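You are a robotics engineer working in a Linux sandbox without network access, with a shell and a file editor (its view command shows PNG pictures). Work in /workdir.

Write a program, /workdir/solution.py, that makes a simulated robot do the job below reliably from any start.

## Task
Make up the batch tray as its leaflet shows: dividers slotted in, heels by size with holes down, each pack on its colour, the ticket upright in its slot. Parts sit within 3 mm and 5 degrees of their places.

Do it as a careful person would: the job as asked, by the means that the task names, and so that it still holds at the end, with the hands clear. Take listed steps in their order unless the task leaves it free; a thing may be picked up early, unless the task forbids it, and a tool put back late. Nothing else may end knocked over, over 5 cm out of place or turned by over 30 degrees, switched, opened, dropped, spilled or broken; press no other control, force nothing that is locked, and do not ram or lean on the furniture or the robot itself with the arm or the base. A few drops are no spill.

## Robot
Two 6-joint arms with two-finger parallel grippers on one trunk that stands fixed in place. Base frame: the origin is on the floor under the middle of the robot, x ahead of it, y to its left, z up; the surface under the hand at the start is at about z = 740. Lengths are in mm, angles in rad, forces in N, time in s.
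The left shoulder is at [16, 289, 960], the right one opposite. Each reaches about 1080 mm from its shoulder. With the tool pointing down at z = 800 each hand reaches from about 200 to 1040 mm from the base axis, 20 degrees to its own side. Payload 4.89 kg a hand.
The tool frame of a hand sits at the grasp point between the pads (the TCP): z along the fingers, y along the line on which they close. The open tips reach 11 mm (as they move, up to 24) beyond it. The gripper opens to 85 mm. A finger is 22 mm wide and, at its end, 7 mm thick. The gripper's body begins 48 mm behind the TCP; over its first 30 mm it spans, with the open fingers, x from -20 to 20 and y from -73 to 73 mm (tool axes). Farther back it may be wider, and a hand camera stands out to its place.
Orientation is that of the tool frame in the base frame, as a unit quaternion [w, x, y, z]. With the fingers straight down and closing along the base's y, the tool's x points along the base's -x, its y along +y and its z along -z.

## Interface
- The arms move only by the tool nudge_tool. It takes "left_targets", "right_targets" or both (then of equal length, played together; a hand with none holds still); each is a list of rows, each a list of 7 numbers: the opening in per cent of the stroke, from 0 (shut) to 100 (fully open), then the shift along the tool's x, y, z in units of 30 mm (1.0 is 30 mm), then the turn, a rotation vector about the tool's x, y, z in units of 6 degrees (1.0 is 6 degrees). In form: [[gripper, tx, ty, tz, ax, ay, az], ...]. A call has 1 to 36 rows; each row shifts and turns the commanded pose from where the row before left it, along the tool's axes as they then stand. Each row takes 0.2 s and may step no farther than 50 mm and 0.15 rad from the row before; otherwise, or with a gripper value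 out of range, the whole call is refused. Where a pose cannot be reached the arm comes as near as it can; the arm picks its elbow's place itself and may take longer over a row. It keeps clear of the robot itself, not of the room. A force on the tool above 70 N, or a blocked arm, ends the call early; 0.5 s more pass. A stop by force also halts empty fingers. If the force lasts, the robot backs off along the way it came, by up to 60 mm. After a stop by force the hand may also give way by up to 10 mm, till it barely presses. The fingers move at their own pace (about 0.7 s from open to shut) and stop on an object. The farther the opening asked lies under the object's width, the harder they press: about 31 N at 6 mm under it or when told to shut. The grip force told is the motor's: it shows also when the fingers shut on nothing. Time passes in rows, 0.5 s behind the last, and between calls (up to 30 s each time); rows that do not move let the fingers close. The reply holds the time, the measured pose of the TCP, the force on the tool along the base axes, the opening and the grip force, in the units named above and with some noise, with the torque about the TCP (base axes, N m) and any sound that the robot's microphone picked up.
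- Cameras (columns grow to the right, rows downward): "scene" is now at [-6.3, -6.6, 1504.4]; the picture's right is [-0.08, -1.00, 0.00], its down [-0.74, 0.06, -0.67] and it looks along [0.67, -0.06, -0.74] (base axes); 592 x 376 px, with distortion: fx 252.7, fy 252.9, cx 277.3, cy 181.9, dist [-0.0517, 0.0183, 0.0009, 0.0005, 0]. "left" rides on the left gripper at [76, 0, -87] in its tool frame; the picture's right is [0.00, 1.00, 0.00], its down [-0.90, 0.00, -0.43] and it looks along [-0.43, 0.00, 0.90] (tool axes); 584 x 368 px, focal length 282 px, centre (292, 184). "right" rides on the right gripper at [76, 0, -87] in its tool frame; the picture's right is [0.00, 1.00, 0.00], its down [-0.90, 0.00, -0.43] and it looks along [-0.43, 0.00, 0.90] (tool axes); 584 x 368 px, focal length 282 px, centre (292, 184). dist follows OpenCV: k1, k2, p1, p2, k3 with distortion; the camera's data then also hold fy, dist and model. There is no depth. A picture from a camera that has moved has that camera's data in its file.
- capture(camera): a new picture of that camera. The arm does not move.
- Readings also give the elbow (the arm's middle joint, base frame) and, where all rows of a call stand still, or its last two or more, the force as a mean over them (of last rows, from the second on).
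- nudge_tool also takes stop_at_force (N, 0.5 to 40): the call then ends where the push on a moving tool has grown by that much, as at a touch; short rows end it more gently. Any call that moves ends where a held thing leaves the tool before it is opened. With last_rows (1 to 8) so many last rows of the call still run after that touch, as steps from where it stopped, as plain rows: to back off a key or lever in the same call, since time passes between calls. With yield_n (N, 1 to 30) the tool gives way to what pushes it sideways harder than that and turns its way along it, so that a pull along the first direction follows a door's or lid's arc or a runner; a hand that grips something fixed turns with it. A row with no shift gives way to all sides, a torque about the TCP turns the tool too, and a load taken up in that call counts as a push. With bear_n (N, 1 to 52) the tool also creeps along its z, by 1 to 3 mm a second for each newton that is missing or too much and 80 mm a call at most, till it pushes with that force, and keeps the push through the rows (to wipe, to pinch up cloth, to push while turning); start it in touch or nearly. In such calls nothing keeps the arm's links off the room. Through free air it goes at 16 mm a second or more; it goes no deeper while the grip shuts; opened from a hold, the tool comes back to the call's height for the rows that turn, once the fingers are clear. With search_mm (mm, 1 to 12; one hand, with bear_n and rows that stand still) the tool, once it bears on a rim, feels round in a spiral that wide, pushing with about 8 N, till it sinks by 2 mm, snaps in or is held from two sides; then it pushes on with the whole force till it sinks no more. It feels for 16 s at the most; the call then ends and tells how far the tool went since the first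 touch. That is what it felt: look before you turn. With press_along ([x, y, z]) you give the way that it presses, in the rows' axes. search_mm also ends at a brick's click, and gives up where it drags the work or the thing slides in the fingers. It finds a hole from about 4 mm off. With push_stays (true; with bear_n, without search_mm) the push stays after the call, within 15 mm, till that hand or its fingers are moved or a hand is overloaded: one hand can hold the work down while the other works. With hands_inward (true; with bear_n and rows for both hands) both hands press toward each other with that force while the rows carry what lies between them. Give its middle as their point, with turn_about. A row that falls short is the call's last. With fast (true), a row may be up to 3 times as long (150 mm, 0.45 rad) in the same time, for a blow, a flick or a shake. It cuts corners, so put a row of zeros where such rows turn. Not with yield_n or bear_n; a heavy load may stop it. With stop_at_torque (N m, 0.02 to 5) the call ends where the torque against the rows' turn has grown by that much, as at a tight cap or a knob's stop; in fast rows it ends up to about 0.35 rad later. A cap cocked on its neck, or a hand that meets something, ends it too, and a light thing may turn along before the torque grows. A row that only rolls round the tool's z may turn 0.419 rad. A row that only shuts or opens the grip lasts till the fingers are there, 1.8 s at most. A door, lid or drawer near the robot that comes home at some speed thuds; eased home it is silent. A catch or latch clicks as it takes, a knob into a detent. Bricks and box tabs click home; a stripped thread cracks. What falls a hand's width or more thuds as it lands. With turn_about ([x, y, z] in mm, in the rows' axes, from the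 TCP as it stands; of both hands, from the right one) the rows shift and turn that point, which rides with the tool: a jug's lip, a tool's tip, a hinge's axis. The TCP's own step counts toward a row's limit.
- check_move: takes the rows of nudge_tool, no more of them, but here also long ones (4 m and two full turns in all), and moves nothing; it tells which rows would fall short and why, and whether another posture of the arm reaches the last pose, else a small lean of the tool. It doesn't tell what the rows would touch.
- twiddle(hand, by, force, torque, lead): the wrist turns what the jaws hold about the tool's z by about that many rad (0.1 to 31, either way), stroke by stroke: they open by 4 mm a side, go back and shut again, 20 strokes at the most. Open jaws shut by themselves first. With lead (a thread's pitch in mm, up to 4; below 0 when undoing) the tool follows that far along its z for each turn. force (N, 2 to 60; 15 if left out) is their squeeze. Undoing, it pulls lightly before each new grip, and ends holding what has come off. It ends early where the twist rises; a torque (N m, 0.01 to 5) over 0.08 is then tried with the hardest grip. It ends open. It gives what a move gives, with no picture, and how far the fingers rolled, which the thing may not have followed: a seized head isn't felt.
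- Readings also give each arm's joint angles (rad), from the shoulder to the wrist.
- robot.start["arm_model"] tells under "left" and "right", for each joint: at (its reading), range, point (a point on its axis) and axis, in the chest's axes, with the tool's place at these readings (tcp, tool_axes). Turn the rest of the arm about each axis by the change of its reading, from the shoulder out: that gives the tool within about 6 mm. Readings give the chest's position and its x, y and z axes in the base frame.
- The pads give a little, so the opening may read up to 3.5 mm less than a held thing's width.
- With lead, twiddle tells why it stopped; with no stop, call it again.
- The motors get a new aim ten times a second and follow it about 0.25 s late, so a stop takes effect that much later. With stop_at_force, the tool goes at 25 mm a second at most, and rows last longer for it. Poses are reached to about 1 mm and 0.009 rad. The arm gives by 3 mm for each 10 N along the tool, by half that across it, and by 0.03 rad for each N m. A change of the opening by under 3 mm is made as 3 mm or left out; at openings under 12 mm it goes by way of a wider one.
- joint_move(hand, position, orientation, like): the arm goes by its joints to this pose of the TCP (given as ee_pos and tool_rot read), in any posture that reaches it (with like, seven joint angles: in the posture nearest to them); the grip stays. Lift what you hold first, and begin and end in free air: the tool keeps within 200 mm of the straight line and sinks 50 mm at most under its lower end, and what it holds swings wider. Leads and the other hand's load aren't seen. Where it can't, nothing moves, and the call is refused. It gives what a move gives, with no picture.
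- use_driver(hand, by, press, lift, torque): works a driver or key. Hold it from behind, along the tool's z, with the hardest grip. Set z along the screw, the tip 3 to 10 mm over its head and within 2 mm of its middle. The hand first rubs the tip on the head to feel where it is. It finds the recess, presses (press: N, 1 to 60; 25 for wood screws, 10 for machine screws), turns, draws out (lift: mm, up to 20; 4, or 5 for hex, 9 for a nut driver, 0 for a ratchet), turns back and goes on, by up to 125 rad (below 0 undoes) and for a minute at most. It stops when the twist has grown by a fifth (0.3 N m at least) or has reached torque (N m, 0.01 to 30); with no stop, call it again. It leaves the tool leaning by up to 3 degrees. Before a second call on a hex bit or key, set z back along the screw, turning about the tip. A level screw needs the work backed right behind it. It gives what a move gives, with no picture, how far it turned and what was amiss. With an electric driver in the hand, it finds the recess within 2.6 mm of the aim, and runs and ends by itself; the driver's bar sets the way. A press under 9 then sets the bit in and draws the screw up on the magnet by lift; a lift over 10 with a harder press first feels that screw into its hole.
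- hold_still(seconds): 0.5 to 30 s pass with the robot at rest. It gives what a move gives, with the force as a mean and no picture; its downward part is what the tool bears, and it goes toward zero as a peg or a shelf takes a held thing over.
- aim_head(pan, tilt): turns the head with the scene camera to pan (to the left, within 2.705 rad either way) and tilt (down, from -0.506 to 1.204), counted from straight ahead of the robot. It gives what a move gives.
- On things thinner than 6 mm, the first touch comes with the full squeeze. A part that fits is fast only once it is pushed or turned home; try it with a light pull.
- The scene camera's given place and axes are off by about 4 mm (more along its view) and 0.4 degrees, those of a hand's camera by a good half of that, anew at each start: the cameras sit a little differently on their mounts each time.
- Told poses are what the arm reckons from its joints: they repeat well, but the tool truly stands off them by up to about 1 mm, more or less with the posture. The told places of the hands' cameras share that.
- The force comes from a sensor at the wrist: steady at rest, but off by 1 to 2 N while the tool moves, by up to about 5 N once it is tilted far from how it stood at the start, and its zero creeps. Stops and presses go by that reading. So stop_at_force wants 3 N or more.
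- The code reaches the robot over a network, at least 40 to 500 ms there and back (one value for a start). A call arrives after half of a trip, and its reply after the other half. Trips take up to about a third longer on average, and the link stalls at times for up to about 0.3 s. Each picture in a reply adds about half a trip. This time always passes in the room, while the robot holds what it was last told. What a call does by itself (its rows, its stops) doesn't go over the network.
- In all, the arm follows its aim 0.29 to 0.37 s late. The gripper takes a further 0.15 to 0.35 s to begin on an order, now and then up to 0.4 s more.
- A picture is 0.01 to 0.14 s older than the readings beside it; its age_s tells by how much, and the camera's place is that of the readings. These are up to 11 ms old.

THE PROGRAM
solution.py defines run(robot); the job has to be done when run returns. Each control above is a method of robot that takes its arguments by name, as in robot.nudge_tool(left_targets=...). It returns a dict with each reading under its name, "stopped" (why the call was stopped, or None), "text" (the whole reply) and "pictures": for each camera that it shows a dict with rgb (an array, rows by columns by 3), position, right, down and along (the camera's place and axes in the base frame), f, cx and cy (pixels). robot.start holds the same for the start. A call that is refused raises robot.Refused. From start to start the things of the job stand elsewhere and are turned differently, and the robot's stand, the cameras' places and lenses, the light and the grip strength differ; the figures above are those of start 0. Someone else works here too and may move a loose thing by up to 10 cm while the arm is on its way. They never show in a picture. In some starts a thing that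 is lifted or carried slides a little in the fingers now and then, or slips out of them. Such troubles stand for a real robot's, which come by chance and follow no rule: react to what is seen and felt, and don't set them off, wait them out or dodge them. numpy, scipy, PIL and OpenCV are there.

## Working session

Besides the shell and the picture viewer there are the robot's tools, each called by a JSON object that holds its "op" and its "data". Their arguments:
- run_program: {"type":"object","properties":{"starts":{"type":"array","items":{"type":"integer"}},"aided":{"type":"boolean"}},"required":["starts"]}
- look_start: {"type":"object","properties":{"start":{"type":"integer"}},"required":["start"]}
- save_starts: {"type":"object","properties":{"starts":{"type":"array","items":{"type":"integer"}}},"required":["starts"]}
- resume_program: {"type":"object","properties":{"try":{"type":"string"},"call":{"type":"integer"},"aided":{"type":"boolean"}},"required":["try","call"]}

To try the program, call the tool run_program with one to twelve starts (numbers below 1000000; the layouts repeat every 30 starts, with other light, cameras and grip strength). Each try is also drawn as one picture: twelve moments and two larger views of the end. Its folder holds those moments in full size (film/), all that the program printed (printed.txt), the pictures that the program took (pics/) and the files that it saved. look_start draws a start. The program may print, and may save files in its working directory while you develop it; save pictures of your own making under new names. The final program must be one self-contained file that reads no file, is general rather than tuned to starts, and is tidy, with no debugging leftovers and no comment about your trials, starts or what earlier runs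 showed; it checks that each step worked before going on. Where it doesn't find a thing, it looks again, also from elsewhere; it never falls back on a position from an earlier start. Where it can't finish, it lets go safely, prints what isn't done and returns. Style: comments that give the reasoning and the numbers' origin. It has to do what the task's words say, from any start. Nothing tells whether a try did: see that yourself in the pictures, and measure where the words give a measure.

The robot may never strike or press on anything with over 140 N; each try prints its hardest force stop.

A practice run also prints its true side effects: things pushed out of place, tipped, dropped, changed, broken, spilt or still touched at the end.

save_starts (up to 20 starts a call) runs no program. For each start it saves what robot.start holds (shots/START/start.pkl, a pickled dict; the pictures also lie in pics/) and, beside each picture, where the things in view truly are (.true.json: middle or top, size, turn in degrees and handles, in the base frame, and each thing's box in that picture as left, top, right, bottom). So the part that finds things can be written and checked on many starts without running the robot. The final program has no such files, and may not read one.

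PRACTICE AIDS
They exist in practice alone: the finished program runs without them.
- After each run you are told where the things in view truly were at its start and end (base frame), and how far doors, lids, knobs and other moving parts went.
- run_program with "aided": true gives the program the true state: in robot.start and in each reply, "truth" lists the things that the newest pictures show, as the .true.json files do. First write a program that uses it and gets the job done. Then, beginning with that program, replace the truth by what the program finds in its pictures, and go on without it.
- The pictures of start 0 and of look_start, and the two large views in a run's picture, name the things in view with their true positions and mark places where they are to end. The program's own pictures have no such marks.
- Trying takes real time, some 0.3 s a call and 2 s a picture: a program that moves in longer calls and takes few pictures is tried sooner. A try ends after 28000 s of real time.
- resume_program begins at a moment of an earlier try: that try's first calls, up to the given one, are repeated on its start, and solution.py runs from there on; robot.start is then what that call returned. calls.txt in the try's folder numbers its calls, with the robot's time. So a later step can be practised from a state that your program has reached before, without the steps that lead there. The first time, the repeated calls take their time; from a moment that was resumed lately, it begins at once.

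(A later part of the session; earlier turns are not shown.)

```bash
cd /workdir && python3 - <<'E'
import cv2,numpy as np
fs=['runs/060_start3010/pics/%s.png'%k for k in ('362_right','364_right','381_right','383_right','385_right','387_right')]+['runs/060_start3011/pics/%s.png'%k for k in ('292_left','294_left','296_left')]
ims=[cv2.imread(f) for f in fs]
for f,i in zip(fs,ims): cv2.putText(i,f[9:],(3,14),0,.5,(0,255,0),1)
cv2.imwrite('/tmp/a.png',np.vstack([np.hstack(ims[i:i+3]) for i in (0,3,6)]))
E
sed -n 1480,1900p solution.py
```

```text
        def goals_for(grasp):
            stances = [(price, tipped(kind, grasp, angle * DEG)) for price, angle in ((0, 45), (4, 54), (10, 61))]
            return in_the_open + [(price, place @ stance) for price, stance in stances for place in places]

        return self.cheapest(choices, goals_for)

    def stopovers(self, goals):
        """The resting places from which one hand can go on to one of goals, with the price of that."""
        ways = (self.onward(hand, grasp, goals) for grasp, hand in itertools.product(grasps(self.kind), HANDS))
        ways = list(itertools.islice(filter(None, ways), 16))
        places = [(min((way.price + self.price_to_take(way.hand, way.grasp, place) for way in ways), default=np.inf), place)
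                  for place in self.scene.resting_places(self.part)]
        return [place for place in places if place[0] < np.inf]

    def relay(self, goals):
        """For a divider on its side: one hand takes it by its edges, and the other from that one by its faces.

        A quarter turn would lay one hand on the bench. So each hand turns by an eighth, to its own side.
        """
        side, best, limit = np.sign(self.part.pose[2, 1]), None, np.inf
        for hand, yaw in itertools.product(HANDS, (0, -25, 25)):
            way_round = 0 if side == SIDE[hand] else 180
            station = (flat(*RELAY_POINT, (way_round + yaw) * DEG) @ frame(turn=(side * np.pi / 4, 0, 0))
                       @ inverse(self.kind.middle))
            seconds = [self.onward(OTHER[hand], grasp, goals, grasp.price + self.strain(
                OTHER[hand], station @ grasp.hold, hovering(station @ grasp.hold))) for grasp in grasps(self.kind)]
            seconds = by_price(filter(None, seconds))
            for grasp in edge_grasps(self.kind, side):
                second = next((plan for plan in seconds
                               if abs(plan.grasp.hold[0, 3] - grasp.hold[0, 3]) >= RELAY_GAP), None)
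                if second and grasp.price + second.price < limit:
                    price = (second.price + abs(yaw) / 10 + self.strain(hand, station @ grasp.hold)
                             + self.price_to_take(hand, grasp, self.part.pose))
                    if price < limit:
                        best, limit = Relay(price, hand, grasp, station, second), price
        return best

    def holds(self):
        """The ways to get hold of the part without lifting it, as (price, hand, grasp).

        The finger tips' rubber holds a heel better than the wood under it does. A pack has to be gripped.
        """
        pose = self.part.pose
        if self.kind.family == "pack":
            found = [(self.price_to_take(hand, grasp, pose), hand, grasp)
                     for grasp, hand in itertools.product(grasps(self.kind, lifting=False), HANDS)]
        else:
            found = [(press.price + self.strain(hand, tool, hovering(tool), spare=4) + self.risk(tool, press.width), hand, press)
                     for press, hand in itertools.product(presses(self.kind, pose), HANDS)
                     if self.fits(tool := pose @ press.hold, press.width)]
        return by_price(hold for hold in found if hold[0] < np.inf)

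    def slide(self, goal):
        """The cheapest way to slide the part to goal, or None."""
        return next((Plan(price, hand, grasp, goal) for price, hand, grasp in self.holds
                     if self.strain(hand, goal @ grasp.hold, spare=4) < np.inf
                     and self.fits(goal @ grasp.hold, grasp.width + RELEASE)), None)

    def make_room(self):
        """For a part that the fingers cannot get round: the shortest slide to where they can, or None."""
        kind, pose = self.kind, self.part.pose
        x, y, _ = (pose @ kind.middle)[:3, 3]
        lying = flat(x, y, BENCH + FLOOR * self.scene.over_tray(pose), yaw_of(pose))

        def sunk(shift, turn):
            """How much of it would be in other things, if it lay level there."""
            return np.mean(self.relief.depths(apply(frame(shift) @ lying @ flat(0, 0, 0, turn), kind.body)) > 1)

        shifts = [(x, y, 0) for x, y in itertools.product(range(-60, 61, 4), repeat=2)]
        turns = np.array((0, 22, -22, 45, -45) if is_level(pose) else (0,)) * DEG
        moves = by_price((np.hypot(*shift[:2]) + abs(turn) / DEG / 2, np.array(shift), turn)
                         for shift, turn in itertools.product(shifts, turns))
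        plain, fallback = [grasp for grasp in grasps(kind) if grasp.price < 17 and grasp.hold[2, 2] < -0.98], None
        for _, shift, turn in moves:
            if sunk(shift, turn) or max(sunk(t * shift, t * turn) for t in (0.25, 0.5, 0.75)) > sunk(0 * shift, 0) + 0.03:
                continue
            end = frame(shift) @ lying @ flat(0, 0, 0, turn)
            goal = end @ inverse(lying) @ pose
            if self.scene.surroundings.inland(end[:3, 3]) > 30 and any(
                    self.price_to_take(hand, grasp, end) < 30 for grasp in plain for hand in HANDS):
                if plan := self.slide(goal):
                    return plan
            elif not is_level(pose):        # at least it comes to lie level
                fallback = fallback or self.slide(goal)
        return fallback


class CardPlanner(Planner):
    """Finds the fallen ticket a way to the bench's front edge, and a grasp there."""

    def __init__(self, scene, card):
        super().__init__(scene, card)
        # The toll for sliding it by one cell is 1, and 1 more for each cell of it that is in another thing.
        surroundings = scene.surroundings
        self.cell, self.cells = surroundings.cell, surroundings.cells
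        blocked = (self.relief.heights[::self.cell, ::self.cell] > 0) | (surroundings.heights > 0) | surroundings.brink
        outline = (at_height(CARD_OUTLINE, 0) @ card.pose[:3, :3].T)[:, :2] / self.cell + 15
        footprint = cv2.fillConvexPoly(np.zeros((31, 31), np.float32), np.round(outline).astype(np.int32), 1)
        self.tolls = 1 + cv2.filter2D(blocked.astype(np.float32), -1, cv2.GaussianBlur(footprint, (0, 0), 1.5))

    def tolls_to(self, point):
        """From each cell, the sum of the tolls on the cheapest way to point."""
        total = np.full_like(self.tolls, 1e9)
        total[self.cells(point)] = 0
        for _ in range(max(total.shape)):
            total = np.minimum(total, cv2.erode(total, None) + self.tolls)
        return total

    def touches(self, points):
        return self.relief.depths(points).max() > -0.5 or self.scene.surroundings.doubt(frame(), points) > 0

    def straight_slide(self, goal, freely):
        """A slide on which the hand meets nothing, and if freely, neither does the ticket; or None."""
        for price, hand, press in self.holds:
            start, end = self.part.pose @ press.hold, goal @ press.hold
            if self.strain(hand, end, hovering(end), spare=4) < np.inf:
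                dared, top = self.doubt(start, press.width), apply(inverse(press.hold), CARD.upright.points)
                if all(self.strain(hand, tool) < np.inf and self.fits(tool, press.width)
                       and self.doubt(tool, press.width) <= dared and not (freely and self.touches(apply(tool, top)))
                       for tool in path(hand, start, end, 12.0, 0.15)):
                    return Plan(price, hand, press, goal)
        return None

    def fan(self, longest):
        """Straight shifts in 36 directions, cell by cell, and the cells that they lead to."""
        ways, lengths = np.arange(0, 360, 10) * DEG, np.arange(self.cell, longest, self.cell)
        shifts = np.c_[np.cos(ways), np.sin(ways), 0 * ways][:, None] * lengths[:, None]
        return shifts, self.cells(self.part.pose[:3, 3] + shifts)

    def toward(self, place, longest):
        """The next slide on the way to place, or None."""
        pose, turning = self.part.pose, self.turning_place(place)
        goal = place if abs(wrap(yaw_of(place) - yaw_of(pose))) < 3 * DEG else turning
        if distance(pose, goal) < longest and (plan := self.straight_slide(goal, freely=True)):
            return plan
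        shifts, cells = self.fan(longest)
        # Way made now is counted cheaper, and none under 24 mm is tried, so that the slides are few and long.
        totals = np.cumsum(0.8 * self.tolls[cells] - 0.3, 1) + self.tolls_to(turning[:3, 3])[cells]
        plans = (self.straight_slide(frame(shift) @ pose, freely=False)
                 for shift in shifts[:, 5:].reshape(-1, 3)[np.argsort(totals[:, 5:], None)[:200:4]])
        return next(filter(None, plans), None)

    def pushes(self, shift, toll):
        """The ways to push the ticket's edge with the shut fingers, where it stands at least 4 mm over their tips."""
        pose, fingers = self.part.pose, hand_points(0)
        lane = flat(*pose[:2, 3], BENCH, np.arctan2(shift[1], shift[0]))
        rim, card = apply(inverse(lane) @ pose, CARD.upright.points), Relief().draw([apply(pose, CARD.upright.points)])
        run_up = -8 * lane[:3, 0]
        for aside, yaw, lean in itertools.product((0, -12, 12), (90, 270, 0, 180), range(-42, 43, 14)):
            x, _, z = min(rim[np.abs(rim[:, 1] - aside) < 8], key=lambda point: point[0])
            hold = lane @ tool_at((x - 13, aside, 0), yaw * DEG, 0, lean * DEG)
            lift = 2 + max(self.relief.lift_needed(frame(step) @ hold, fingers) for step in np.linspace(run_up, shift, 9))
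            hold = raised(hold, lift)
            take, end = frame(run_up) @ hold, frame(shift) @ hold
            if lift < z - 4 and all(card.lift_needed(take @ frame((0, 0, -back)), fingers) < 0 for back in (0, 15, 30)):
                price = toll + abs(lean) / 3 + abs(aside) / 4 + lift / 2 + self.risk(take, 0) + self.risk(end, 0)
                grasp = Grasp(price, inverse(pose) @ take, inverse(pose) @ hold, 0, 0)
                for hand in HANDS:
                    yield Plan(price + self.strain(hand, hovering(take), take, end, hovering(end)), hand, grasp, frame(shift) @ pose)

    def shove(self):
        """The push of 52 to 80 mm that best brings the ticket off what it leans on and into the open, or None."""
        shifts, cells = self.fan(82)
        shifts, totals = shifts[:, 12:], (np.cumsum(self.tolls[cells], 1) + 6 * self.tolls[cells])[:, 12:]
        plans = [plan for way, end in enumerate(totals.argmin(1)) for plan in self.pushes(shifts[way, end], totals[way, end] / 20)]
        return next((plan for plan in by_price(plans) if plan.price < np.inf), None)

    @staticmethod
    def turning_place(place):
        """The ticket turns with the fingers only while the bench is under both of their tips."""
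        return frame((40, 0, 0)) @ place

    def can_scoop(self, place, plan, spare):
        """Whether all of the hand that comes lower than the ticket stays that far out from the bench's edge."""
        tool = scooping(place, plan.grasp)
        low = raised(tool, -SCOOP_DROP)
        points = apply(low, hand_points(SCOOP_OPENING))
        return (self.scene.surroundings.inland(points[self.relief.depths(points) > -3]).max() < -spare
                and self.strain(plan.hand, tool, low, hovering(low)) < np.inf)

    def scoops(self, goals):
        """Places over the edge, each with a plan from there to one of goals: first where it lies, if that will do."""
        pose, edge = self.part.pose, self.scene.surroundings.edge
        plans = [self.onward(hand, grasp, goals, grasp.price) for grasp, hand in itertools.product(scoop_grasps(), HANDS)]
        plans, tolls = by_price(filter(None, plans))[:24], self.tolls_to(pose[:3, 3])
        yield from ((pose, plan) for plan in plans if is_level(pose) and self.can_scoop(pose, plan, spare=2.5))
        disc, found = level_grid((0, 0), 48, self.cell, 1).reshape(-1, 3), []
        # Its top has to point out over the edge; it may do so already.
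        now = yaw_of(inverse(edge) @ pose)
        yaws = np.r_[np.linspace(-135, -45, 5) * DEG, now]
        for inland, y, yaw in itertools.product((14, 11, 8), range(-450, 451, 30), yaws):
            place, turn = edge @ flat(inland, y, 0, yaw), abs(wrap(yaw - now))
            turning = self.turning_place(place)[:3, 3]
            if not self.touches(turning + disc):
                # The farther in its middle, the safer it lies. A turn takes one more slide.
                price = tolls[self.cells(turning)] / 5 + abs(y) / 60 - 2 * inland + 12 * (turn > DEG) + 3 * turn
                found += [(price + plan.price, place, plan) for plan in plans]
        yield from ((place, plan) for _, place, plan in by_price(found) if self.can_scoop(place, plan, spare=5))


def clearance(kind):
    """How far over other things a part is carried: it may swing by 5 degrees in the fingers, and sink by 6 mm or, the ticket, by 18."""
    return (20 if kind.family == "ticket" else 8) + 0.1 * kind.half_length

# -------------------------------------------------------------------------------------- job

WORK_AREA = ((750.0, 0.0), (400.0, 660.0))      # middle and half size of the bench within reach
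TRAVEL = BENCH + 140.0      # an empty hand at this height is over everything on the bench
PARKED = {hand: flat(450, 520 * SIDE[hand], 1100) @ DOWN for hand in HANDS}
# Of the 3 mm and 5 degrees allowed, 1 mm and 1 degree are kept for the error of sight. A part is
# put closer than that, so that the last inspection does not fail it for a second error of sight.
STILL_GOOD, NEAR_ENOUGH = (2.0, 4 * DEG), (1.6, 2.8 * DEG)
# A slot holds a plate to about a millimetre. Sight, which goes by the plate's top, only has to tell that it is in.
IN_ITS_SLOT = (2.4, 4 * DEG)
TRAY_SEEN = 0.45    # its model agrees by 0.9, in a glare by 0.6, and where it is not by 0.2
MOST_TRIES = 24     # moves of one part; a fallen ticket alone takes some eight


class Job:
    def __init__(self, robot):
        self.arms, self.scene = Arms(robot), None
        self.tray_lost = False
        self.undone = None      # the steps still to do, once the parts have been found

    # ---- getting about

    @staticmethod
    def overhead(hand, pose):
        return drawn_in(hand, raised(pose, max(0.0, TRAVEL - pose[2, 3])))

    def travel(self, hand, goal):
        """Take an empty hand to goal, over the top of everything."""
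        way = [self.overhead(hand, self.arms.aim[hand]), self.overhead(hand, goal), goal]
        if self.arms.move(hand, *way) or np.linalg.norm(self.arms.pose(hand)[:3, 3] - goal[:3, 3]) > 10:
            raise Trouble(f"the {hand} hand did not get where it should")

    def park(self, hand):
        if np.linalg.norm(self.arms.aim[hand][:3, 3] - PARKED[hand][:3, 3]) > 10:
            self.travel(hand, PARKED[hand])

    def feel(self, hand, goal, force=4.0, slow=8.0):
        """Go to goal with a stop at touch, the last slow mm at 5 mm a second. Returns the way left."""
        left = goal[:3, 3] - self.arms.aim[hand][:3, 3]
        near = frame(-slow * left / max(np.linalg.norm(left), slow)) @ goal
        way = path(hand, self.arms.aim[hand], near, 4.0, 0.03) + path(hand, near, goal, 1.0, 0.01)
        self.arms.play({hand: way}, stop_at_force=force)
        return float(np.linalg.norm(goal[:3, 3] - self.arms.pose(hand)[:3, 3]))

    def withdraw(self, hand):
        """Draw the fingers back along themselves, and open them wide once they are out of the cells."""
        tool = self.arms.aim[hand]
        self.arms.move(hand, tool @ frame((0, 0, -24)), step=8.0)
        self.arms.opening[hand] = STROKE
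        self.arms.move(hand, tool @ frame((0, 0, -34)), hovering(tool))

    # ---- looking

    def overview(self, shift=0.0):
        """Six pictures from 430 mm up that take in the bench; shift moves them for a second opinion."""
        views = []
        for x, y, yaw, pitch in ((740, 250, 0, 27), (840, 480, -90, 10), (545, 370, 0, 12)):
            goals = {hand: camera_at((x - abs(shift) / 2, (y + shift) * SIDE[hand], 1170), yaw * SIDE[hand] * DEG, pitch * DEG)
                     for hand in HANDS}
            if min(self.arms.aim[hand][2, 3] for hand in HANDS) < 1000:      # under the leaflets' tops
                for hand in HANDS:
                    self.park(hand)
            self.arms.move_both(goals)
            views += [self.arms.view(hand) for hand in HANDS]
        return views

    def look_round(self, point, reach, turn=0):
        """Pictures of a point from three sides, by the empty hand that gets there and sees best."""
        poses = {hand: [] for hand in HANDS if not self.arms.load[hand]}
        for hand, side in itertools.product(poses, (-1, 0, 1)):
            # The bench's far corners can only be seen from farther off.
            options = [(abs(swing - 75) / 10 + (slant - 22) / 4 + farther / 10,
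                        camera_on(point, reach + farther, (side * swing + turn) * DEG, slant * DEG))
                       for swing in (75, 50, 25) for slant, farther in ((22, 0), (32, 0), (42, 0), (48, 120))]
            poses[hand] += by_price(option for option in options if Posture(hand, option[1]).possible())[:1]
        hand = min(poses, key=lambda hand: sum(price + 3 * self.arms.spill[hand] - 100 for price, _ in poses[hand])
                   - SIDE[hand] * point[1] / 1000)
        if not poses[hand]:
            raise Trouble("a place to look at is out of reach")
        self.park(OTHER[hand])
        self.arms.opening[hand] = STROKE
        views = []
        for _, pose in poses[hand]:
            self.travel(hand, pose)
            views.append(self.arms.view(hand))
        return views

    @staticmethod
    def sweep_for_tray(views, model, centre, half):
        sweep = Sweep(views, centre, half, np.hypot(*INSIDE), cell=4.0)
        found = sweep.likeliest(model, frame((0, 0, BENCH)), np.arange(0, 360, 4) * DEG, count=4, most_points=400)
        return best_fit(views, model, found, reaches=(10, 8, 5, 3, 2, 1), least=0.1)

    def set_up(self):
        """Find the tray, correct both cameras' mounts on its prints and find the parts."""
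        model = tray_model()
        for shift in (0, -70, 70):
            views, close = self.overview(shift), []
            _, tray = self.sweep_for_tray(views, model, *WORK_AREA)
            for hand in ("right", "left"):
                self.park(OTHER[hand])
                # Turned and slanted differently, so that a mount's shifts and turns can be told apart.
                for yaw, slant in ((-80, 20), (0, 25), (80, 5)):
                    pose = camera_on(tray[:3, 3], 275, yaw * DEG * SIDE[hand], slant * DEG)
                    if Posture(hand, pose).possible():
                        self.travel(hand, pose)
                        close.append(self.arms.view(hand))
            tray, mounts = calibrate(close, views, model, tray)
            scores = [agreement([view], model, tray) for view in close]
            if len(scores) >= 4 and min(scores) > TRAY_SEEN:
                self.scene, self.arms.mount = Scene(tray), mounts
                return self.take_stock(views, close)
        raise Trouble("the tray was not found")

    def take_stock(self, views, close):
        scene, rack = self.scene, Model()
        for name, y in RACK:
            rack.join(DIVIDERS[name].upright, flat(0, y, 0))
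        found = Sweep(views + close, *WORK_AREA, 210, cell=3.0).likeliest(
            rack, frame((0, 0, BENCH + DIVIDERS["long"].rest)), np.arange(0, 360, 2) * DEG, count=5, most_points=250)
        score, pose = best_fit(views + close, rack, found, reaches=(8, 5, 3, 2, 1))
        if score > 0.5:
            scene.rack = raised(pose, BENCH - pose[2, 3])
            for name, y in RACK[::-1]:
                part = next(part for part in scene.parts if part.kind is DIVIDERS[name] and part.pose is None)
                scene.settle(part, pose @ flat(0, y, 0))
        sweep = Sweep(views + close, *WORK_AREA, max(kind.half_length for kind in PACKS) + 8)
        for part in scene.parts:
            if part.kind.family != "divider":
                score, pose = scene.find_upright(part, sweep)
                # From so far up, a drawing on a leaflet can pass for a part, so doubtful ones get a closer look.
                if score > SURE + 0.1:
                    scene.settle(part, pose)
                elif score:
                    part.lose(pose[:3, 3])
        for part in scene.parts:
            if part.pose is None:
                self.find(part)
        tray = apply(scene.tray, corners((-168, 168), (-125, 140), (0, RIM)))
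        rack = [] if scene.rack is None else [apply(scene.rack, corners((-107, 107), (-55, 55), (0, 15)))]
        scene.surroundings = Surroundings(views, [tray] + rack + [apply(part.pose, part.kind.body) for part in scene.parts])

    def follow_tray(self, views):
        """Correct the tray's place on pictures that show some of it. Returns False if it is not where it was."""
        scene, turn = self.scene, 0.003 * len(views) ** 2
        score, tray = fit(views, scene.tray_model(), scene.tray, (3, 3, 0, 0, 0, turn), (8, 5, 5, 3, 2, 1), least=0.02)
        self.tray_lost = score < TRAY_SEEN
        if not self.tray_lost:
            # Dividers are easy to find but have half a millimetre of play, so prints and ribs have the last word.
            scene.move_tray(fit(views, scene.tray_model(dividers=False), tray, (0.5, 0.5, 0, 0, 0, turn), (2, 1, 1))[1])
        return not self.tray_lost

    def find_tray(self):
        scene = self.scene
        for turn in (0, 20, -20):
            views = self.look_round(scene.tray[:3, 3], 360, turn)
            score, tray = self.sweep_for_tray(views, scene.tray_model(), scene.tray[:2, 3], 130)
            if score > TRAY_SEEN:
                scene.move_tray(tray)
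                if self.follow_tray(views):
                    return views
        raise Trouble("the tray is no longer to be seen")

    def sight(self, part, views, centre, half):
        sweep = Sweep(views, centre, half, part.kind.half_length + 45, cell=2.0 if np.max(half) < 200 else 3.0)
        upright = self.scene.find_upright(part, sweep)
        if upright[0] > CERTAIN or self.undone is None:     # before the first step, nothing has fallen
            return upright
        tumbled = self.scene.find_tumbled(part, sweep)
        # With three more ways to move, a tumbled model always fits a little better, also to a part that lies level.
        if upright[0] >= 0.94 * tumbled[0] or upright[0] > LIKELY and np.abs(
                apply(upright[1], part.kind.body) - apply(tumbled[1], part.kind.body)).max() < 5:
            return max(upright[0], tumbled[0]), upright[1]
        return tumbled

    def find(self, part):
        """Look for a part round where it was last, and then all over the bench."""
        kind, near, doubtful = part.kind, part.near, []
        for shift in (0, -70, 70, None):
            if near is not None:
                point = np.r_[near[:2], BENCH + 20]
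                # Far enough off to take in the part after a move or a fall of 130 mm.
                score, pose = self.sight(part, self.look_round(point, 260 + 0.7 * kind.half_length, (shift or 0) / 5), point[:2], 130)
                if score > SURE:
                    return self.scene.settle(part, pose)
                part.ruled_out.append(point)
                doubtful += [(score, pose)] * (score > LIKELY)
            if shift is not None:
                score, pose = self.sight(part, self.overview(shift), *WORK_AREA)
                near = (pose @ kind.middle)[:3, 3] if score else None
        if not doubtful:
            raise Trouble(f"the {kind} was not found")
        # Nothing on the bench fits better, and it is looked at once more before it is taken.
        return self.scene.settle(part, by_score(doubtful)[0][1])

    def measure(self, part, views, expected):
        """Measure a part on close pictures. Returns False if it is not about there."""
        kind, starts = part.kind, [expected]
        if not is_level(expected):
            spread = (1, 1, 1, 0.02, 0.005, 0.005)
        elif not kind.faces:
            # A pack fits almost as well when slid along its own arc, so the fit starts from several places.
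            spread = LYING
            starts = [expected @ flat(x, 0, 0, yaw * DEG) for x in (0, -5, 5) for yaw in (0, -4, 4)]
        elif kind is TICKET and len(views) > 1:
            spread = STANDING
        else:
            # A plate is seen edge on, and only the rack gives its notches a plain background to tell its place along.
            spread = (0 if kind is TICKET or self.scene.over_tray(expected) else 2, 30, 0, 0, 0, 0.02)
            starts = [expected @ flat(0, y, 0) for y in (0, -2, 2)]     # or one of its edges may be taken for the other
        model = kind.model(expected).among(self.scene.relief(without=part))
        score, pose = best_fit(views, model, starts, spread=spread, least=0.15)
        if score < LIKELY or spread is STANDING and not stands_yellow(views, pose):
            part.lose((expected @ kind.middle)[:3, 3])
        else:
            part.pose = kind.straightened(pose) if spread is STANDING else pose
```

View /tmp/a.png

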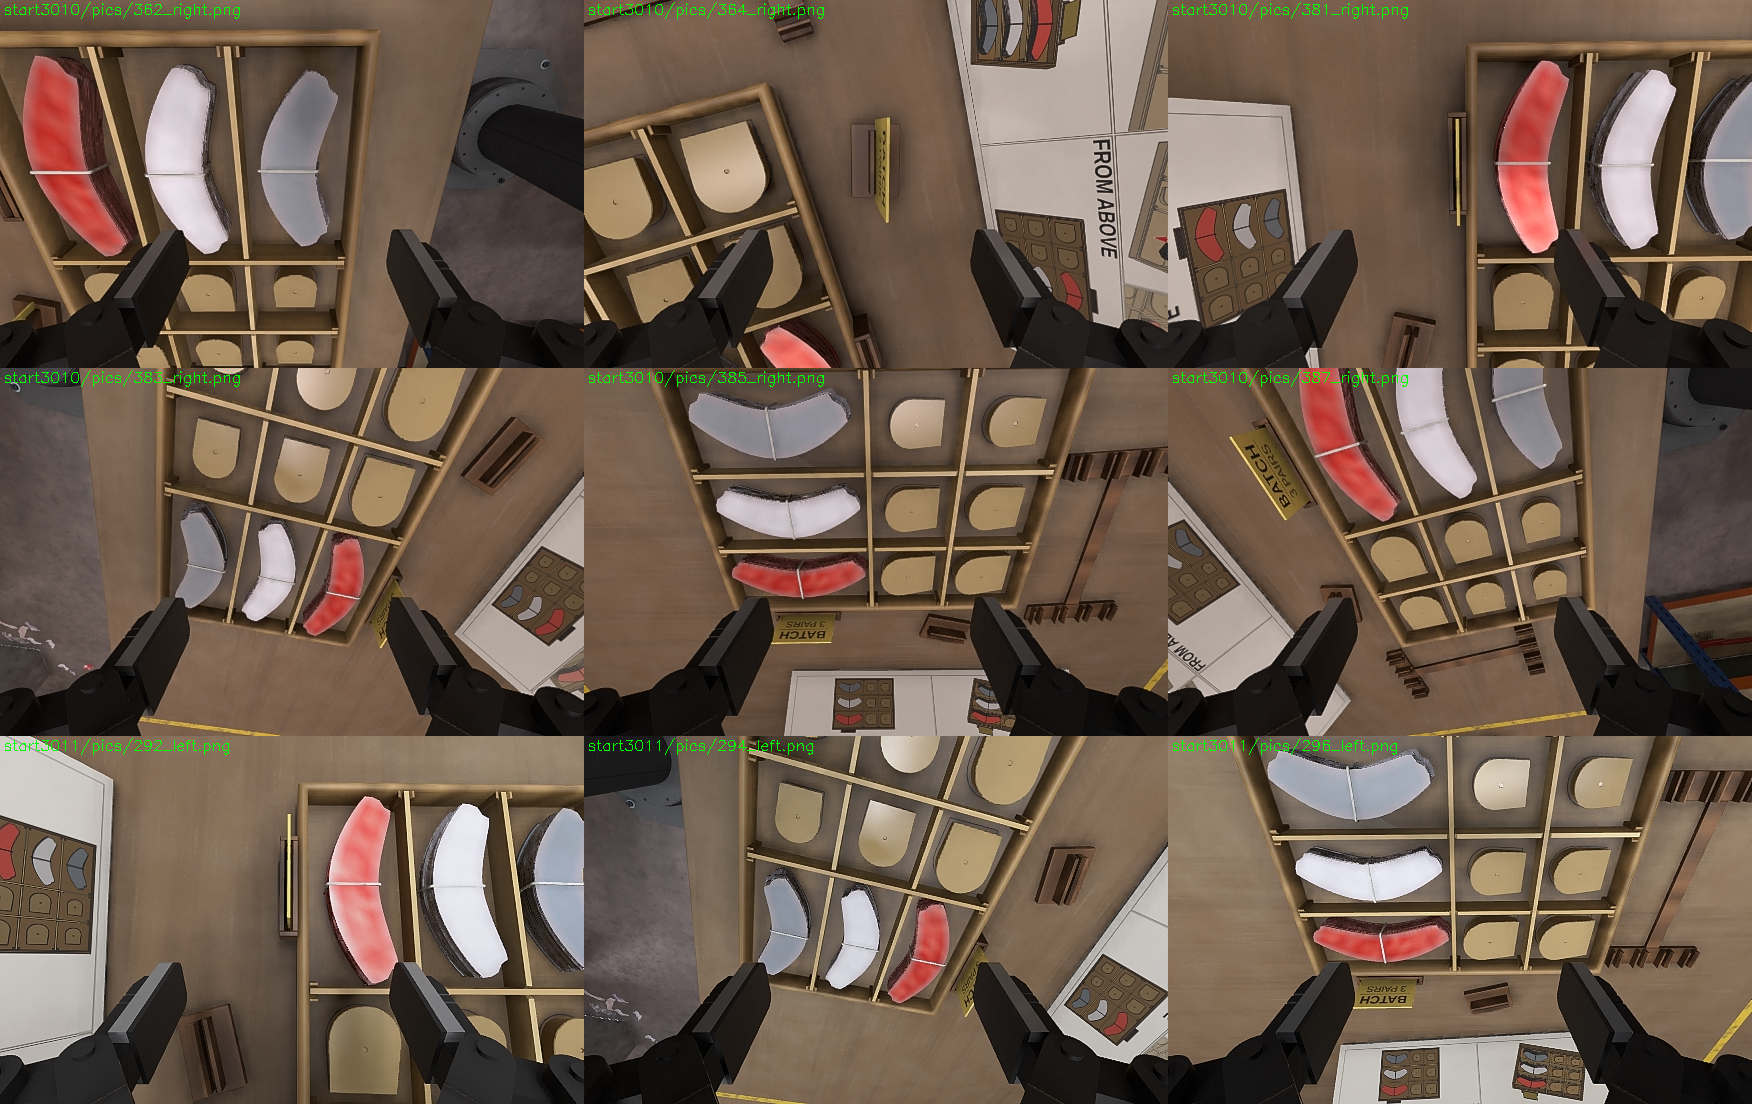

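```bash
cd /workdir && sed -n 1900,2330p solution.py
```

```text
            part.pose = kind.straightened(pose) if spread is STANDING else pose
        return part.pose is not None

    def check(self, part, hand, expected):
        """Measure a part, and the tray with it, on a picture from right over it."""
        kind, view = part.kind, self.arms.view(hand)
        if not self.measure(part, [view], expected):
            raise Trouble(f"the {kind} is not where it should be")
        pose = part.pose
        if self.scene.over_tray(pose):
            before = self.scene.tray
            self.follow_tray([view])
            if kind.faces and is_level(pose):       # its place along is not seen, but it goes with the tray
                pose = pose @ frame(((inverse(pose) @ self.scene.tray @ inverse(before) @ pose)[0, 3], 0, 0))
        self.scene.settle(part, pose)

    def inspect(self):
        """Measure all that is in the tray once more, since a later step may have touched an earlier one's part."""
        views = self.look_round(self.scene.tray[:3, 3], 300)
        if not self.follow_tray(views):
            views = self.find_tray()
        for part in self.scene.contents():
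            self.measure(part, views, part.pose)

    # ---- taking a part

    def hover_over(self, part, plan):
        """Bring the hand over a part and look once more. Returns the tool's pose for the grasp."""
        self.park(OTHER[plan.hand])
        self.arms.opening[plan.hand] = STROKE
        self.travel(plan.hand, hovering(part.pose @ plan.grasp.take))
        expected, missed, part.missed = part.pose, part.missed, None
        try:
            self.check(part, plan.hand, expected)
        except Trouble:
            if missed is None or distance(missed, expected) > 2:
                part.missed = expected
                raise
            # It was missed from here before, and then seen in this very place from three sides.
            self.scene.settle(part, expected)
        return part.pose @ plan.grasp.take

    def approach(self, hand, tool, opening):
        """Set the fingers, which takes three rows, and go down to 40 mm before tool."""
        self.arms.opening[hand] = opening
        self.arms.move(hand, *3 * [hovering(tool)], tool @ frame((0, 0, -40)))

    def seize(self, part, plan):
        """Grip a part where it lies. Returns its pose."""
        arms, hand, grasp, kind = self.arms, plan.hand, plan.grasp, part.kind
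        planned, planner = part.pose @ grasp.take, Planner(self.scene, part)
        tool = self.hover_over(part, plan)
        pose, opening = part.pose, Planner(self.scene, part).opening(grasp, tool)
        if opening is None and within(planned, tool, NEAR_ENOUGH):      # a tight place, where the touch has to decide
            opening = planner.opening(grasp, planned)
        if opening is None:
            raise Trouble(f"there is no room for the fingers at the {kind}")
        self.approach(hand, tool, opening)
        part.lose((pose @ kind.middle)[:3, 3])
        left = self.feel(hand, tool)
        if left > 3 or not arms.shut_on(hand, grasp.width):
            part.shunned.append(tool)
            arms.grip(hand, opening)
            self.withdraw(hand)
            raise Trouble(f"the fingers did not get hold of the {kind}")
        return pose

    def take(self, part, plan):
        self.seize(part, plan)
        part.slides, tool = 0, self.arms.aim[plan.hand]
        # Straight up, but the ticket has to leave its stand along its own upright.
        way_out = (tool @ inverse(plan.grasp.hold))[:3, 2] if part.kind is TICKET else np.array([0, 0, 1])
        self.arms.move(plan.hand, frame(20 * way_out) @ tool, step=6.0)

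    def carry(self, part, hand, grasp, end):
        """Carry a part to the tool pose end, no higher than what is in the way asks for."""
        start, relief, surroundings = self.arms.aim[hand], self.scene.relief(), self.scene.surroundings
        body = apply(inverse(grasp.hold), part.kind.body)
        whole = np.r_[body, hand_points(round(grasp.width))[::5]]
        level = raised(start, max(0.0, end[2, 3] - start[2, 3]))
        way = [level] + path(hand, level, end, 10.0, 0.035)
        # Whatever the pictures leave in doubt at either end has been dared already.
        dared = max(surroundings.doubt(pose, whole) for pose in (start, end))
        lifts = [max(clearance(part.kind) + relief.lift_needed(pose, whole),
                     next((lift for lift in range(0, 90, 15) if surroundings.doubt(raised(pose, lift), whole) <= dared), 90))
                 for pose in way]
        way = [drawn_in(hand, raised(pose, lift)) for pose, lift in zip(way, ndimage.maximum_filter1d(lifts, 7))]
        if self.arms.move(hand, *way[:-1:3], way[-1], step=33.0, turn=0.11):
            raise Trouble(f"the {part.kind} was held up on its way")

    def hand_over(self, part, relay):
        arms, first, second = self.arms, relay.hand, relay.onward
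        self.carry(part, first, relay.grasp, relay.goal @ relay.grasp.hold)
        tool = arms.pose(first) @ inverse(relay.grasp.hold) @ second.grasp.hold
        arms.opening[second.hand] = 30.0
        self.travel(second.hand, tool @ frame((0, 0, -100)))
        arms.move(second.hand, tool @ frame((0, 0, -30)))
        met = self.feel(second.hand, tool) > 3
        if met or not arms.shut_on(second.hand, second.grasp.width):
            arms.grip(second.hand, 30.0)
            self.withdraw(second.hand)
            raise Trouble(f"the {part.kind} could not be handed over")
        arms.let_go(first, 12.0)
        self.withdraw(first)
        self.park(first)

    # ---- putting it down

    def slot_in(self, hand, kind, hold, seat):
        """Bring a plate part way into its slot. Returns its seat as corrected by touch, or None if it does not go in.

        It has about a millimetre of play along itself. So one end goes in first, short of its wall, and
        is pushed up to it; the other end then swings down about the place where it touches.
        """
        arms, half, depth = self.arms, kind.half_length, BENCH + RIM - seat[2, 3]
        # A divider's end must stay between its ribs. Its other end stays over the rim even if it has swung in the fingers.
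        short, over, inside, rise = (6.0, 20.0, 9.0, 14.0) if kind is TICKET else (2.2, 12.0, 16.0, 30.0)
        slope = rise / (2 * half)

        def tilted(way, back, inside, slope):
            end = frame((way * (half - back), 0, depth), (0, way * slope, 0))
            return seat @ end @ frame((-way * half, 0, -inside)) @ hold

        way = min((1, -1), key=lambda way: Posture(hand, tilted(way, short, -over, slope)).stretch)
        arms.move(hand, tilted(way, short, -over, slope), step=6.0, turn=0.03)
        left = self.feel(hand, tilted(way, short, inside, slope))
        # The ticket's slot is a funnel, where it may rub; on the rim it would have stopped the whole way short.
        if left > (inside - 2 if kind is TICKET else 4):
            return None
        inside -= left if left > 2 else 0
        arms.move(hand, tilted(way, -short, inside, slope), step=0.6, stop_at_force=3)
        wall = way * offset(tilted(way, 0, inside, slope) @ inverse(hold), arms.aim[hand] @ inverse(hold))[0]
        seat = seat @ frame((way * (wall - (2.0 if kind is TICKET else 0.7)), 0, 0))
        arms.move(hand, tilted(way, 0, inside, 0), step=1.5, turn=0.015, stop_at_force=8)
        return seat

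    def lower(self, part, plan):
        """Carry a held part to its goal and down. Returns its pose, or None if it does not get there."""
        arms, scene, hand, grasp, kind = self.arms, self.scene, plan.hand, plan.grasp, part.kind
        goal = plan.goal
        self.carry(part, hand, grasp, raised(goal, BENCH + RIM + clearance(kind) - goal[2, 3]) @ grasp.hold)
        if scene.over_tray(goal):
            place, view = inverse(scene.tray) @ goal, arms.view(hand)
            view.hide(apply(arms.pose(hand) @ inverse(grasp.hold), kind.body), margin=8)
            if not self.follow_tray([view]):
                return None
            goal = scene.tray @ place
        tool = goal @ grasp.hold
        if kind.faces and any(within(scene.tray @ place, goal, NEAR_ENOUGH) for place in PLACES[kind]):
            seat = self.slot_in(hand, kind, grasp.hold, goal)
            tool = None if seat is None else seat @ grasp.hold
        else:
            arms.move(hand, raised(tool, arms.aim[hand][2, 3] - tool[2, 3]), step=10.0)
        if tool is None:
            arrived = False
        elif kind.family in ("heel", "pack"):
            fall = Planner(scene, part).fall(grasp, tool)
            # A heel that falls the last few millimetres lands a fifth of that toward its heavy back.
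            drift = goal[:3, 0] * fall / 5 * (kind.family == "heel")
            left = self.feel(hand, frame(-drift) @ raised(tool, fall))
            arrived = left + fall < 13      # it may have sunk in the fingers, but on a divider it would stop 22 mm up
        else:
            left = self.feel(hand, raised(tool, -8), force=6, slow=12) - 8      # it may have slid up in the fingers
            # A divider may catch part way down. The ticket may have sunk in the fingers, but outside its slot it would stop 16 mm up.
            arrived = left < (10 if kind is TICKET else 2.5) or not scene.over_tray(goal)
        if arrived:
            return goal
        arms.move(hand, raised(arms.aim[hand], RIM), step=6.0)
        return None

    def deliver(self, part, plan):
        """Put a held part down. One that does not go in has slid in the fingers: it is put aside to be gripped anew."""
        scene, place = self.scene, inverse(self.scene.tray) @ plan.goal

        def lower_at(goals):
            other = Planner(scene, part).onward(plan.hand, plan.grasp, goals)
            return self.lower(part, other) if other else None

        pose = self.lower(part, plan)
        if pose is None and self.tray_lost:
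            self.find_tray()
            pose = lower_at([(0, scene.tray @ place)])
        went_in = pose is not None
        if not went_in:
            print(f"The {part.kind} did not go in.")
            aside = [(20 + distance(spot, plan.goal) / 50, spot) for spot in scene.resting_places(part)]
            aside += [] if part.home is None else [(0, part.home)]
            pose = lower_at(aside + [(200, scene.tray @ place)])        # or, with nowhere else to go, once more
            if pose is None:
                raise Trouble(f"the {part.kind} could not be put down")
        self.arms.let_go(plan.hand, RELEASE if part.kind.family in ("heel", "pack") else 14.0)
        self.withdraw(plan.hand)
        if went_in and is_level(pose):
            self.check(part, plan.hand, pose)
        else:
            part.lose((pose @ part.kind.middle)[:3, 3])

    def drag(self, part, plan, place):
        """Slide a part under the finger tips, which press on it lightly."""
        arms, hand = self.arms, plan.hand
        tool = self.hover_over(part, plan)
        self.approach(hand, tool, plan.grasp.width)
        # A touch 5 mm early is on some other thing, which must not be dragged along.
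        if self.feel(hand, raised(tool, 14), slow=1) > 3 or self.feel(hand, raised(tool, -4), force=3.0) > 4 + 5:
            part.shunned.append(tool)
            part.lose(part.pose[:3, 3])
            self.withdraw(hand)
            raise Trouble(f"the fingers met something over the {part.kind}")
        start = arms.aim[hand]
        end = self.scene.tray @ place @ inverse(part.pose) @ start
        pace, push = 1, 4
        if part.kind is CARD and is_level(part.pose):
            # It has far to go. A faster hand needs a harder push to stay in touch, and then gives way by 2 mm.
            pace, push, way = 4, 10, end[:3, 3] - start[:3, 3]
            end = frame(2 * way / max(np.linalg.norm(way), 1)) @ end
        arms.move(hand, *pace * [start], start, end, end, step=2.0 * pace, turn=0.03 * pace,
                  bear_n=push, press_along=(-start[2, :3]).tolist())
        arms.move(hand, raised(arms.aim[hand], 10), step=4.0)

    def shift(self, part, plan, place):
        """Slide a pack between the fingers: first at its present height, so that an end comes off a divider."""
        arms, hand, middle = self.arms, plan.hand, part.kind.middle
        pose, goal = self.seize(part, plan), self.scene.tray @ place
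        now, then = (pose @ middle)[:3, 3], (goal @ middle)[:3, 3]
        over = flat(*then[:2], now[2] + 1, yaw_of(goal) - yaw_of(pose)) @ frame(-now) @ pose
        arms.move(hand, raised(arms.aim[hand], 1), over @ plan.grasp.hold, step=2.0, turn=0.03, stop_at_force=10)
        self.feel(hand, goal @ plan.grasp.hold)
        arms.let_go(hand, RELEASE)

    def slide(self, part, plan):
        place, part.slides = inverse(self.scene.tray) @ plan.goal, part.slides + 1
        (self.shift if part.kind.family == "pack" else self.drag)(part, plan, place)
        self.withdraw(plan.hand)
        self.check(part, plan.hand, self.scene.tray @ place)

    # ---- a ticket that has fallen on its face

    def scooping_place(self, card, goals):
        """The best place at the edge that the robot confirms, since the hand comes in low and near the trunk."""
        for hand in HANDS:
            self.park(hand)
        for place, onward in itertools.islice(CardPlanner(self.scene, card).scoops(goals), 60):
            start = hovering(raised(scooping(place, onward.grasp), -SCOOP_DROP))
            if self.arms.reaches(onward.hand, self.overhead(onward.hand, start), start, scooping(place, onward.grasp)):
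                return place, onward
        raise Trouble("there is no place to take the fallen ticket")

    def scoop(self, card, plan):
        """Reach under the ticket's overhanging top, tip it up and grip it."""
        arms, hand = self.arms, plan.hand
        tool = scooping(card.pose, plan.grasp)
        low = raised(tool, -SCOOP_DROP)
        self.park(OTHER[hand])
        self.travel(hand, hovering(low))
        self.approach(hand, low, SCOOP_OPENING)
        there = self.feel(hand, low) < 2
        if there:
            arms.move(hand, tool, step=4.0)
        if not (there and arms.shut_on(hand, plan.grasp.width)):
            arms.grip(hand, SCOOP_OPENING)
            self.withdraw(hand)
            raise Trouble("the fingers did not get under the ticket")
        arms.move(hand, raised(tool, 20), step=6.0)

    def shove(self, card, plan):
        """Push a ticket that lies aslant by its edge. The finger tips would only skid on its slope."""
        hand, tool = plan.hand, self.hover_over(card, plan)
        card.shunned.append(tool)       # so that a push that does nothing is not tried twice
        self.approach(hand, tool, 0)
        if self.feel(hand, tool, force=3.0) < 3:
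            self.arms.move(hand, plan.goal @ plan.grasp.hold, step=3.0, stop_at_force=4)

    def rescue(self, part, goals):
        """It cannot be pinched off the bench. So slide by slide it goes part way over the front edge, to be taken by its faces."""
        card = Part(CARD)
        card.pose, card.shunned = part.pose @ flat(0, 0, 0, np.pi * (part.pose[2, 1] < 0)) @ inverse(TICKET_ON_CARD), part.shunned
        part.lose(card.pose[:3, 3])
        # On the bench its corners come out up to 3 mm off; the lowest thing for it to rest on is 8 mm high.
        height = apply(card.pose, CARD.body)[:, 2].max() - BENCH
        level = height < 6
        part.slides += not level
        if level:
            card.pose = flat(*card.pose[:2, 3], BENCH, yaw_of(card.pose))
        # Off the stand's foot it is slid, and off anything higher it is pushed; every third try goes the other way.
        if not level and (height > 17) == bool(part.slides % 3) and (plan := CardPlanner(self.scene, card).shove()):
            self.shove(card, plan)
        else:
            place, onward = self.scooping_place(card, goals)
            if place is card.pose:
                self.scoop(card, onward)
                self.deliver(part, onward)
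                return
            plan = CardPlanner(self.scene, card).toward(place, 230 if level else 48)
            if not plan:
                raise Trouble("the fallen ticket cannot be slid toward the bench's edge")
            self.drag(card, plan, inverse(self.scene.tray) @ plan.goal)
            part.lose(0.6 * plan.goal[:3, 3] + 0.4 * card.pose[:3, 3])     # it may have stayed behind the fingers
        self.withdraw(plan.hand)
        self.tray_lost = True       # the ticket can push it along with less force than a stop can be set to

    # ---- the steps

    def advance(self, part, places):
        """Do whatever brings a part nearer to one of its places."""
        kind, planner = part.kind, Planner(self.scene, part)
        goals = [(0, self.scene.tray @ place) for place in places]
        goal = goals[0][1]
        in_its_cell = distance(part.pose, goal) < 25 and abs(wrap(yaw_of(part.pose) - yaw_of(goal))) < 50 * DEG
        slides = kind.family == "pack" or kind.family == "heel" and is_level(part.pose)
        slide = planner.slide(goal) if slides and in_its_cell else None
        # A slide is the gentler correction; where three have not done it, the part is lifted out again.
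        if slide and part.slides < 3:
            return self.slide(part, slide)
        plan = planner.move(goals)
        if not plan or plan.price > 30:
            stopovers = [(price + 10, place) for price, place in planner.stopovers(goals)]
            options = [plan, planner.move(stopovers)]
            if kind.family == "divider" and kind.model(part.pose) is not kind.upright:
                home = [] if part.home is None else [(20, part.home)]
                options.append(planner.relay(goals + home + stopovers))
            plan = min(filter(None, options), key=lambda plan: plan.price, default=None)
        if not plan and kind is TICKET and kind.model(part.pose) is not kind.upright:
            return self.rescue(part, goals)
        if not plan and not kind.faces and kind.model(part.pose) is kind.upright and (slide := slide or planner.make_room()):
            return self.slide(part, slide)
        if not plan and kind.all_round:
            plan = planner.righting()
        if not plan:
            part.lose((part.pose @ kind.middle)[:3, 3])
            raise Cornered(f"there is no way to take the {kind}")
        self.take(part, plan)
        if isinstance(plan, Relay):
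            self.hand_over(part, plan)
            plan = plan.onward
        self.deliver(part, plan)

    def set_down(self, hand):
        """After trouble: lower whatever a hand still holds until it touches, and let go. Returns where."""
        if self.arms.load[hand]:
            with contextlib.suppress(Dropped):
                self.feel(hand, raised(self.arms.aim[hand], BENCH - self.arms.aim[hand][2, 3]))
            point = self.arms.pose(hand)[:3, 3]
            self.arms.let_go(hand, 8.0)
            self.withdraw(hand)
            return point
        return None

    def in_place(self, part, places, limits):
        limits = IN_ITS_SLOT if part.kind.faces else limits
        return part.pose is not None and any(within(self.scene.tray @ place, part.pose, limits) for place in places)

    def bring(self, part, places):
        """Work at a part until it is seen in one of places, which are given in the tray's frame."""
        for attempt in range(MOST_TRIES + 1):
            if self.tray_lost:
                self.find_tray()
            if part.pose is None:
                self.find(part)
            if self.in_place(part, places, NEAR_ENOUGH if attempt < 4 else STILL_GOOD):
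                return
            if attempt < MOST_TRIES:
                try:
                    self.advance(part, places)
                except Trouble as trouble:
                    print(f"Trying again, as {trouble}.")
                    for point in [getattr(trouble, "point", None)] + [self.set_down(hand) for hand in HANDS]:
                        if point is not None:
                            part.lose(point)
                    # The leaflet leaves the order of two like parts free, and the other may be what is in the way.
                    for twin, its_places in self.undone[1:2] if isinstance(trouble, Cornered) else ():
                        if twin.kind is part.kind and twin is not part:
                            self.bring(twin, its_places)
        raise Trouble(f"the {part.kind} would not go into its place")

    def steps(self):
        """The leaflet's order: each part with its places. A plate that is the same at both ends has two."""
        steps = []
        for kind, places in PLACES.items():
            parts = [part for part in self.scene.parts if part.kind is kind]
            if kind.family == "heel":       # either heel of a pair may go into either cell
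                def price(part, place):
                    plan = Planner(self.scene, part).move([(0, self.scene.tray @ place)])
                    return plan.price if plan else 100
                parts = min(parts, parts[::-1], key=lambda parts: sum(map(price, parts, places)))
            share = len(places) // len(parts)
            steps += [(part, places[share * index:share * (index + 1)]) for index, part in enumerate(parts)]
        return steps

    def work(self):
        self.set_up()
        steps = self.steps()
        self.undone = list(steps)
        for _ in range(3):
            while self.undone:
                self.bring(*self.undone[0])
                self.undone.pop(0)
            self.inspect()
            self.undone = [step for step in steps if not self.in_place(*step, STILL_GOOD)]
            if not self.undone:
                return
        raise Trouble("the last inspection keeps finding parts out of place")

    def clear_hands(self):
        for hand in HANDS:
            with contextlib.suppress(Trouble):
                self.set_down(hand)
            with contextlib.suppress(Trouble):
                self.park(hand)


def within(place, pose, limits):
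    miss = offset(place, pose)
    return np.linalg.norm(miss[:3]) < limits[0] and np.linalg.norm(miss[3:]) < limits[1]


def run(robot):
    job = Job(robot)
    try:
        job.work()
        print("The tray is made up, and every part was seen in its place.")
    except Exception as trouble:        # whatever it is, the hands still have to let go and come clear
        undone = "everything" if job.undone is None else ", ".join(str(part.kind) for part, _ in job.undone)
        print(f"Stopped, as {trouble}. Not done: {undone or 'the last inspection'}.")
    job.clear_hands()
```

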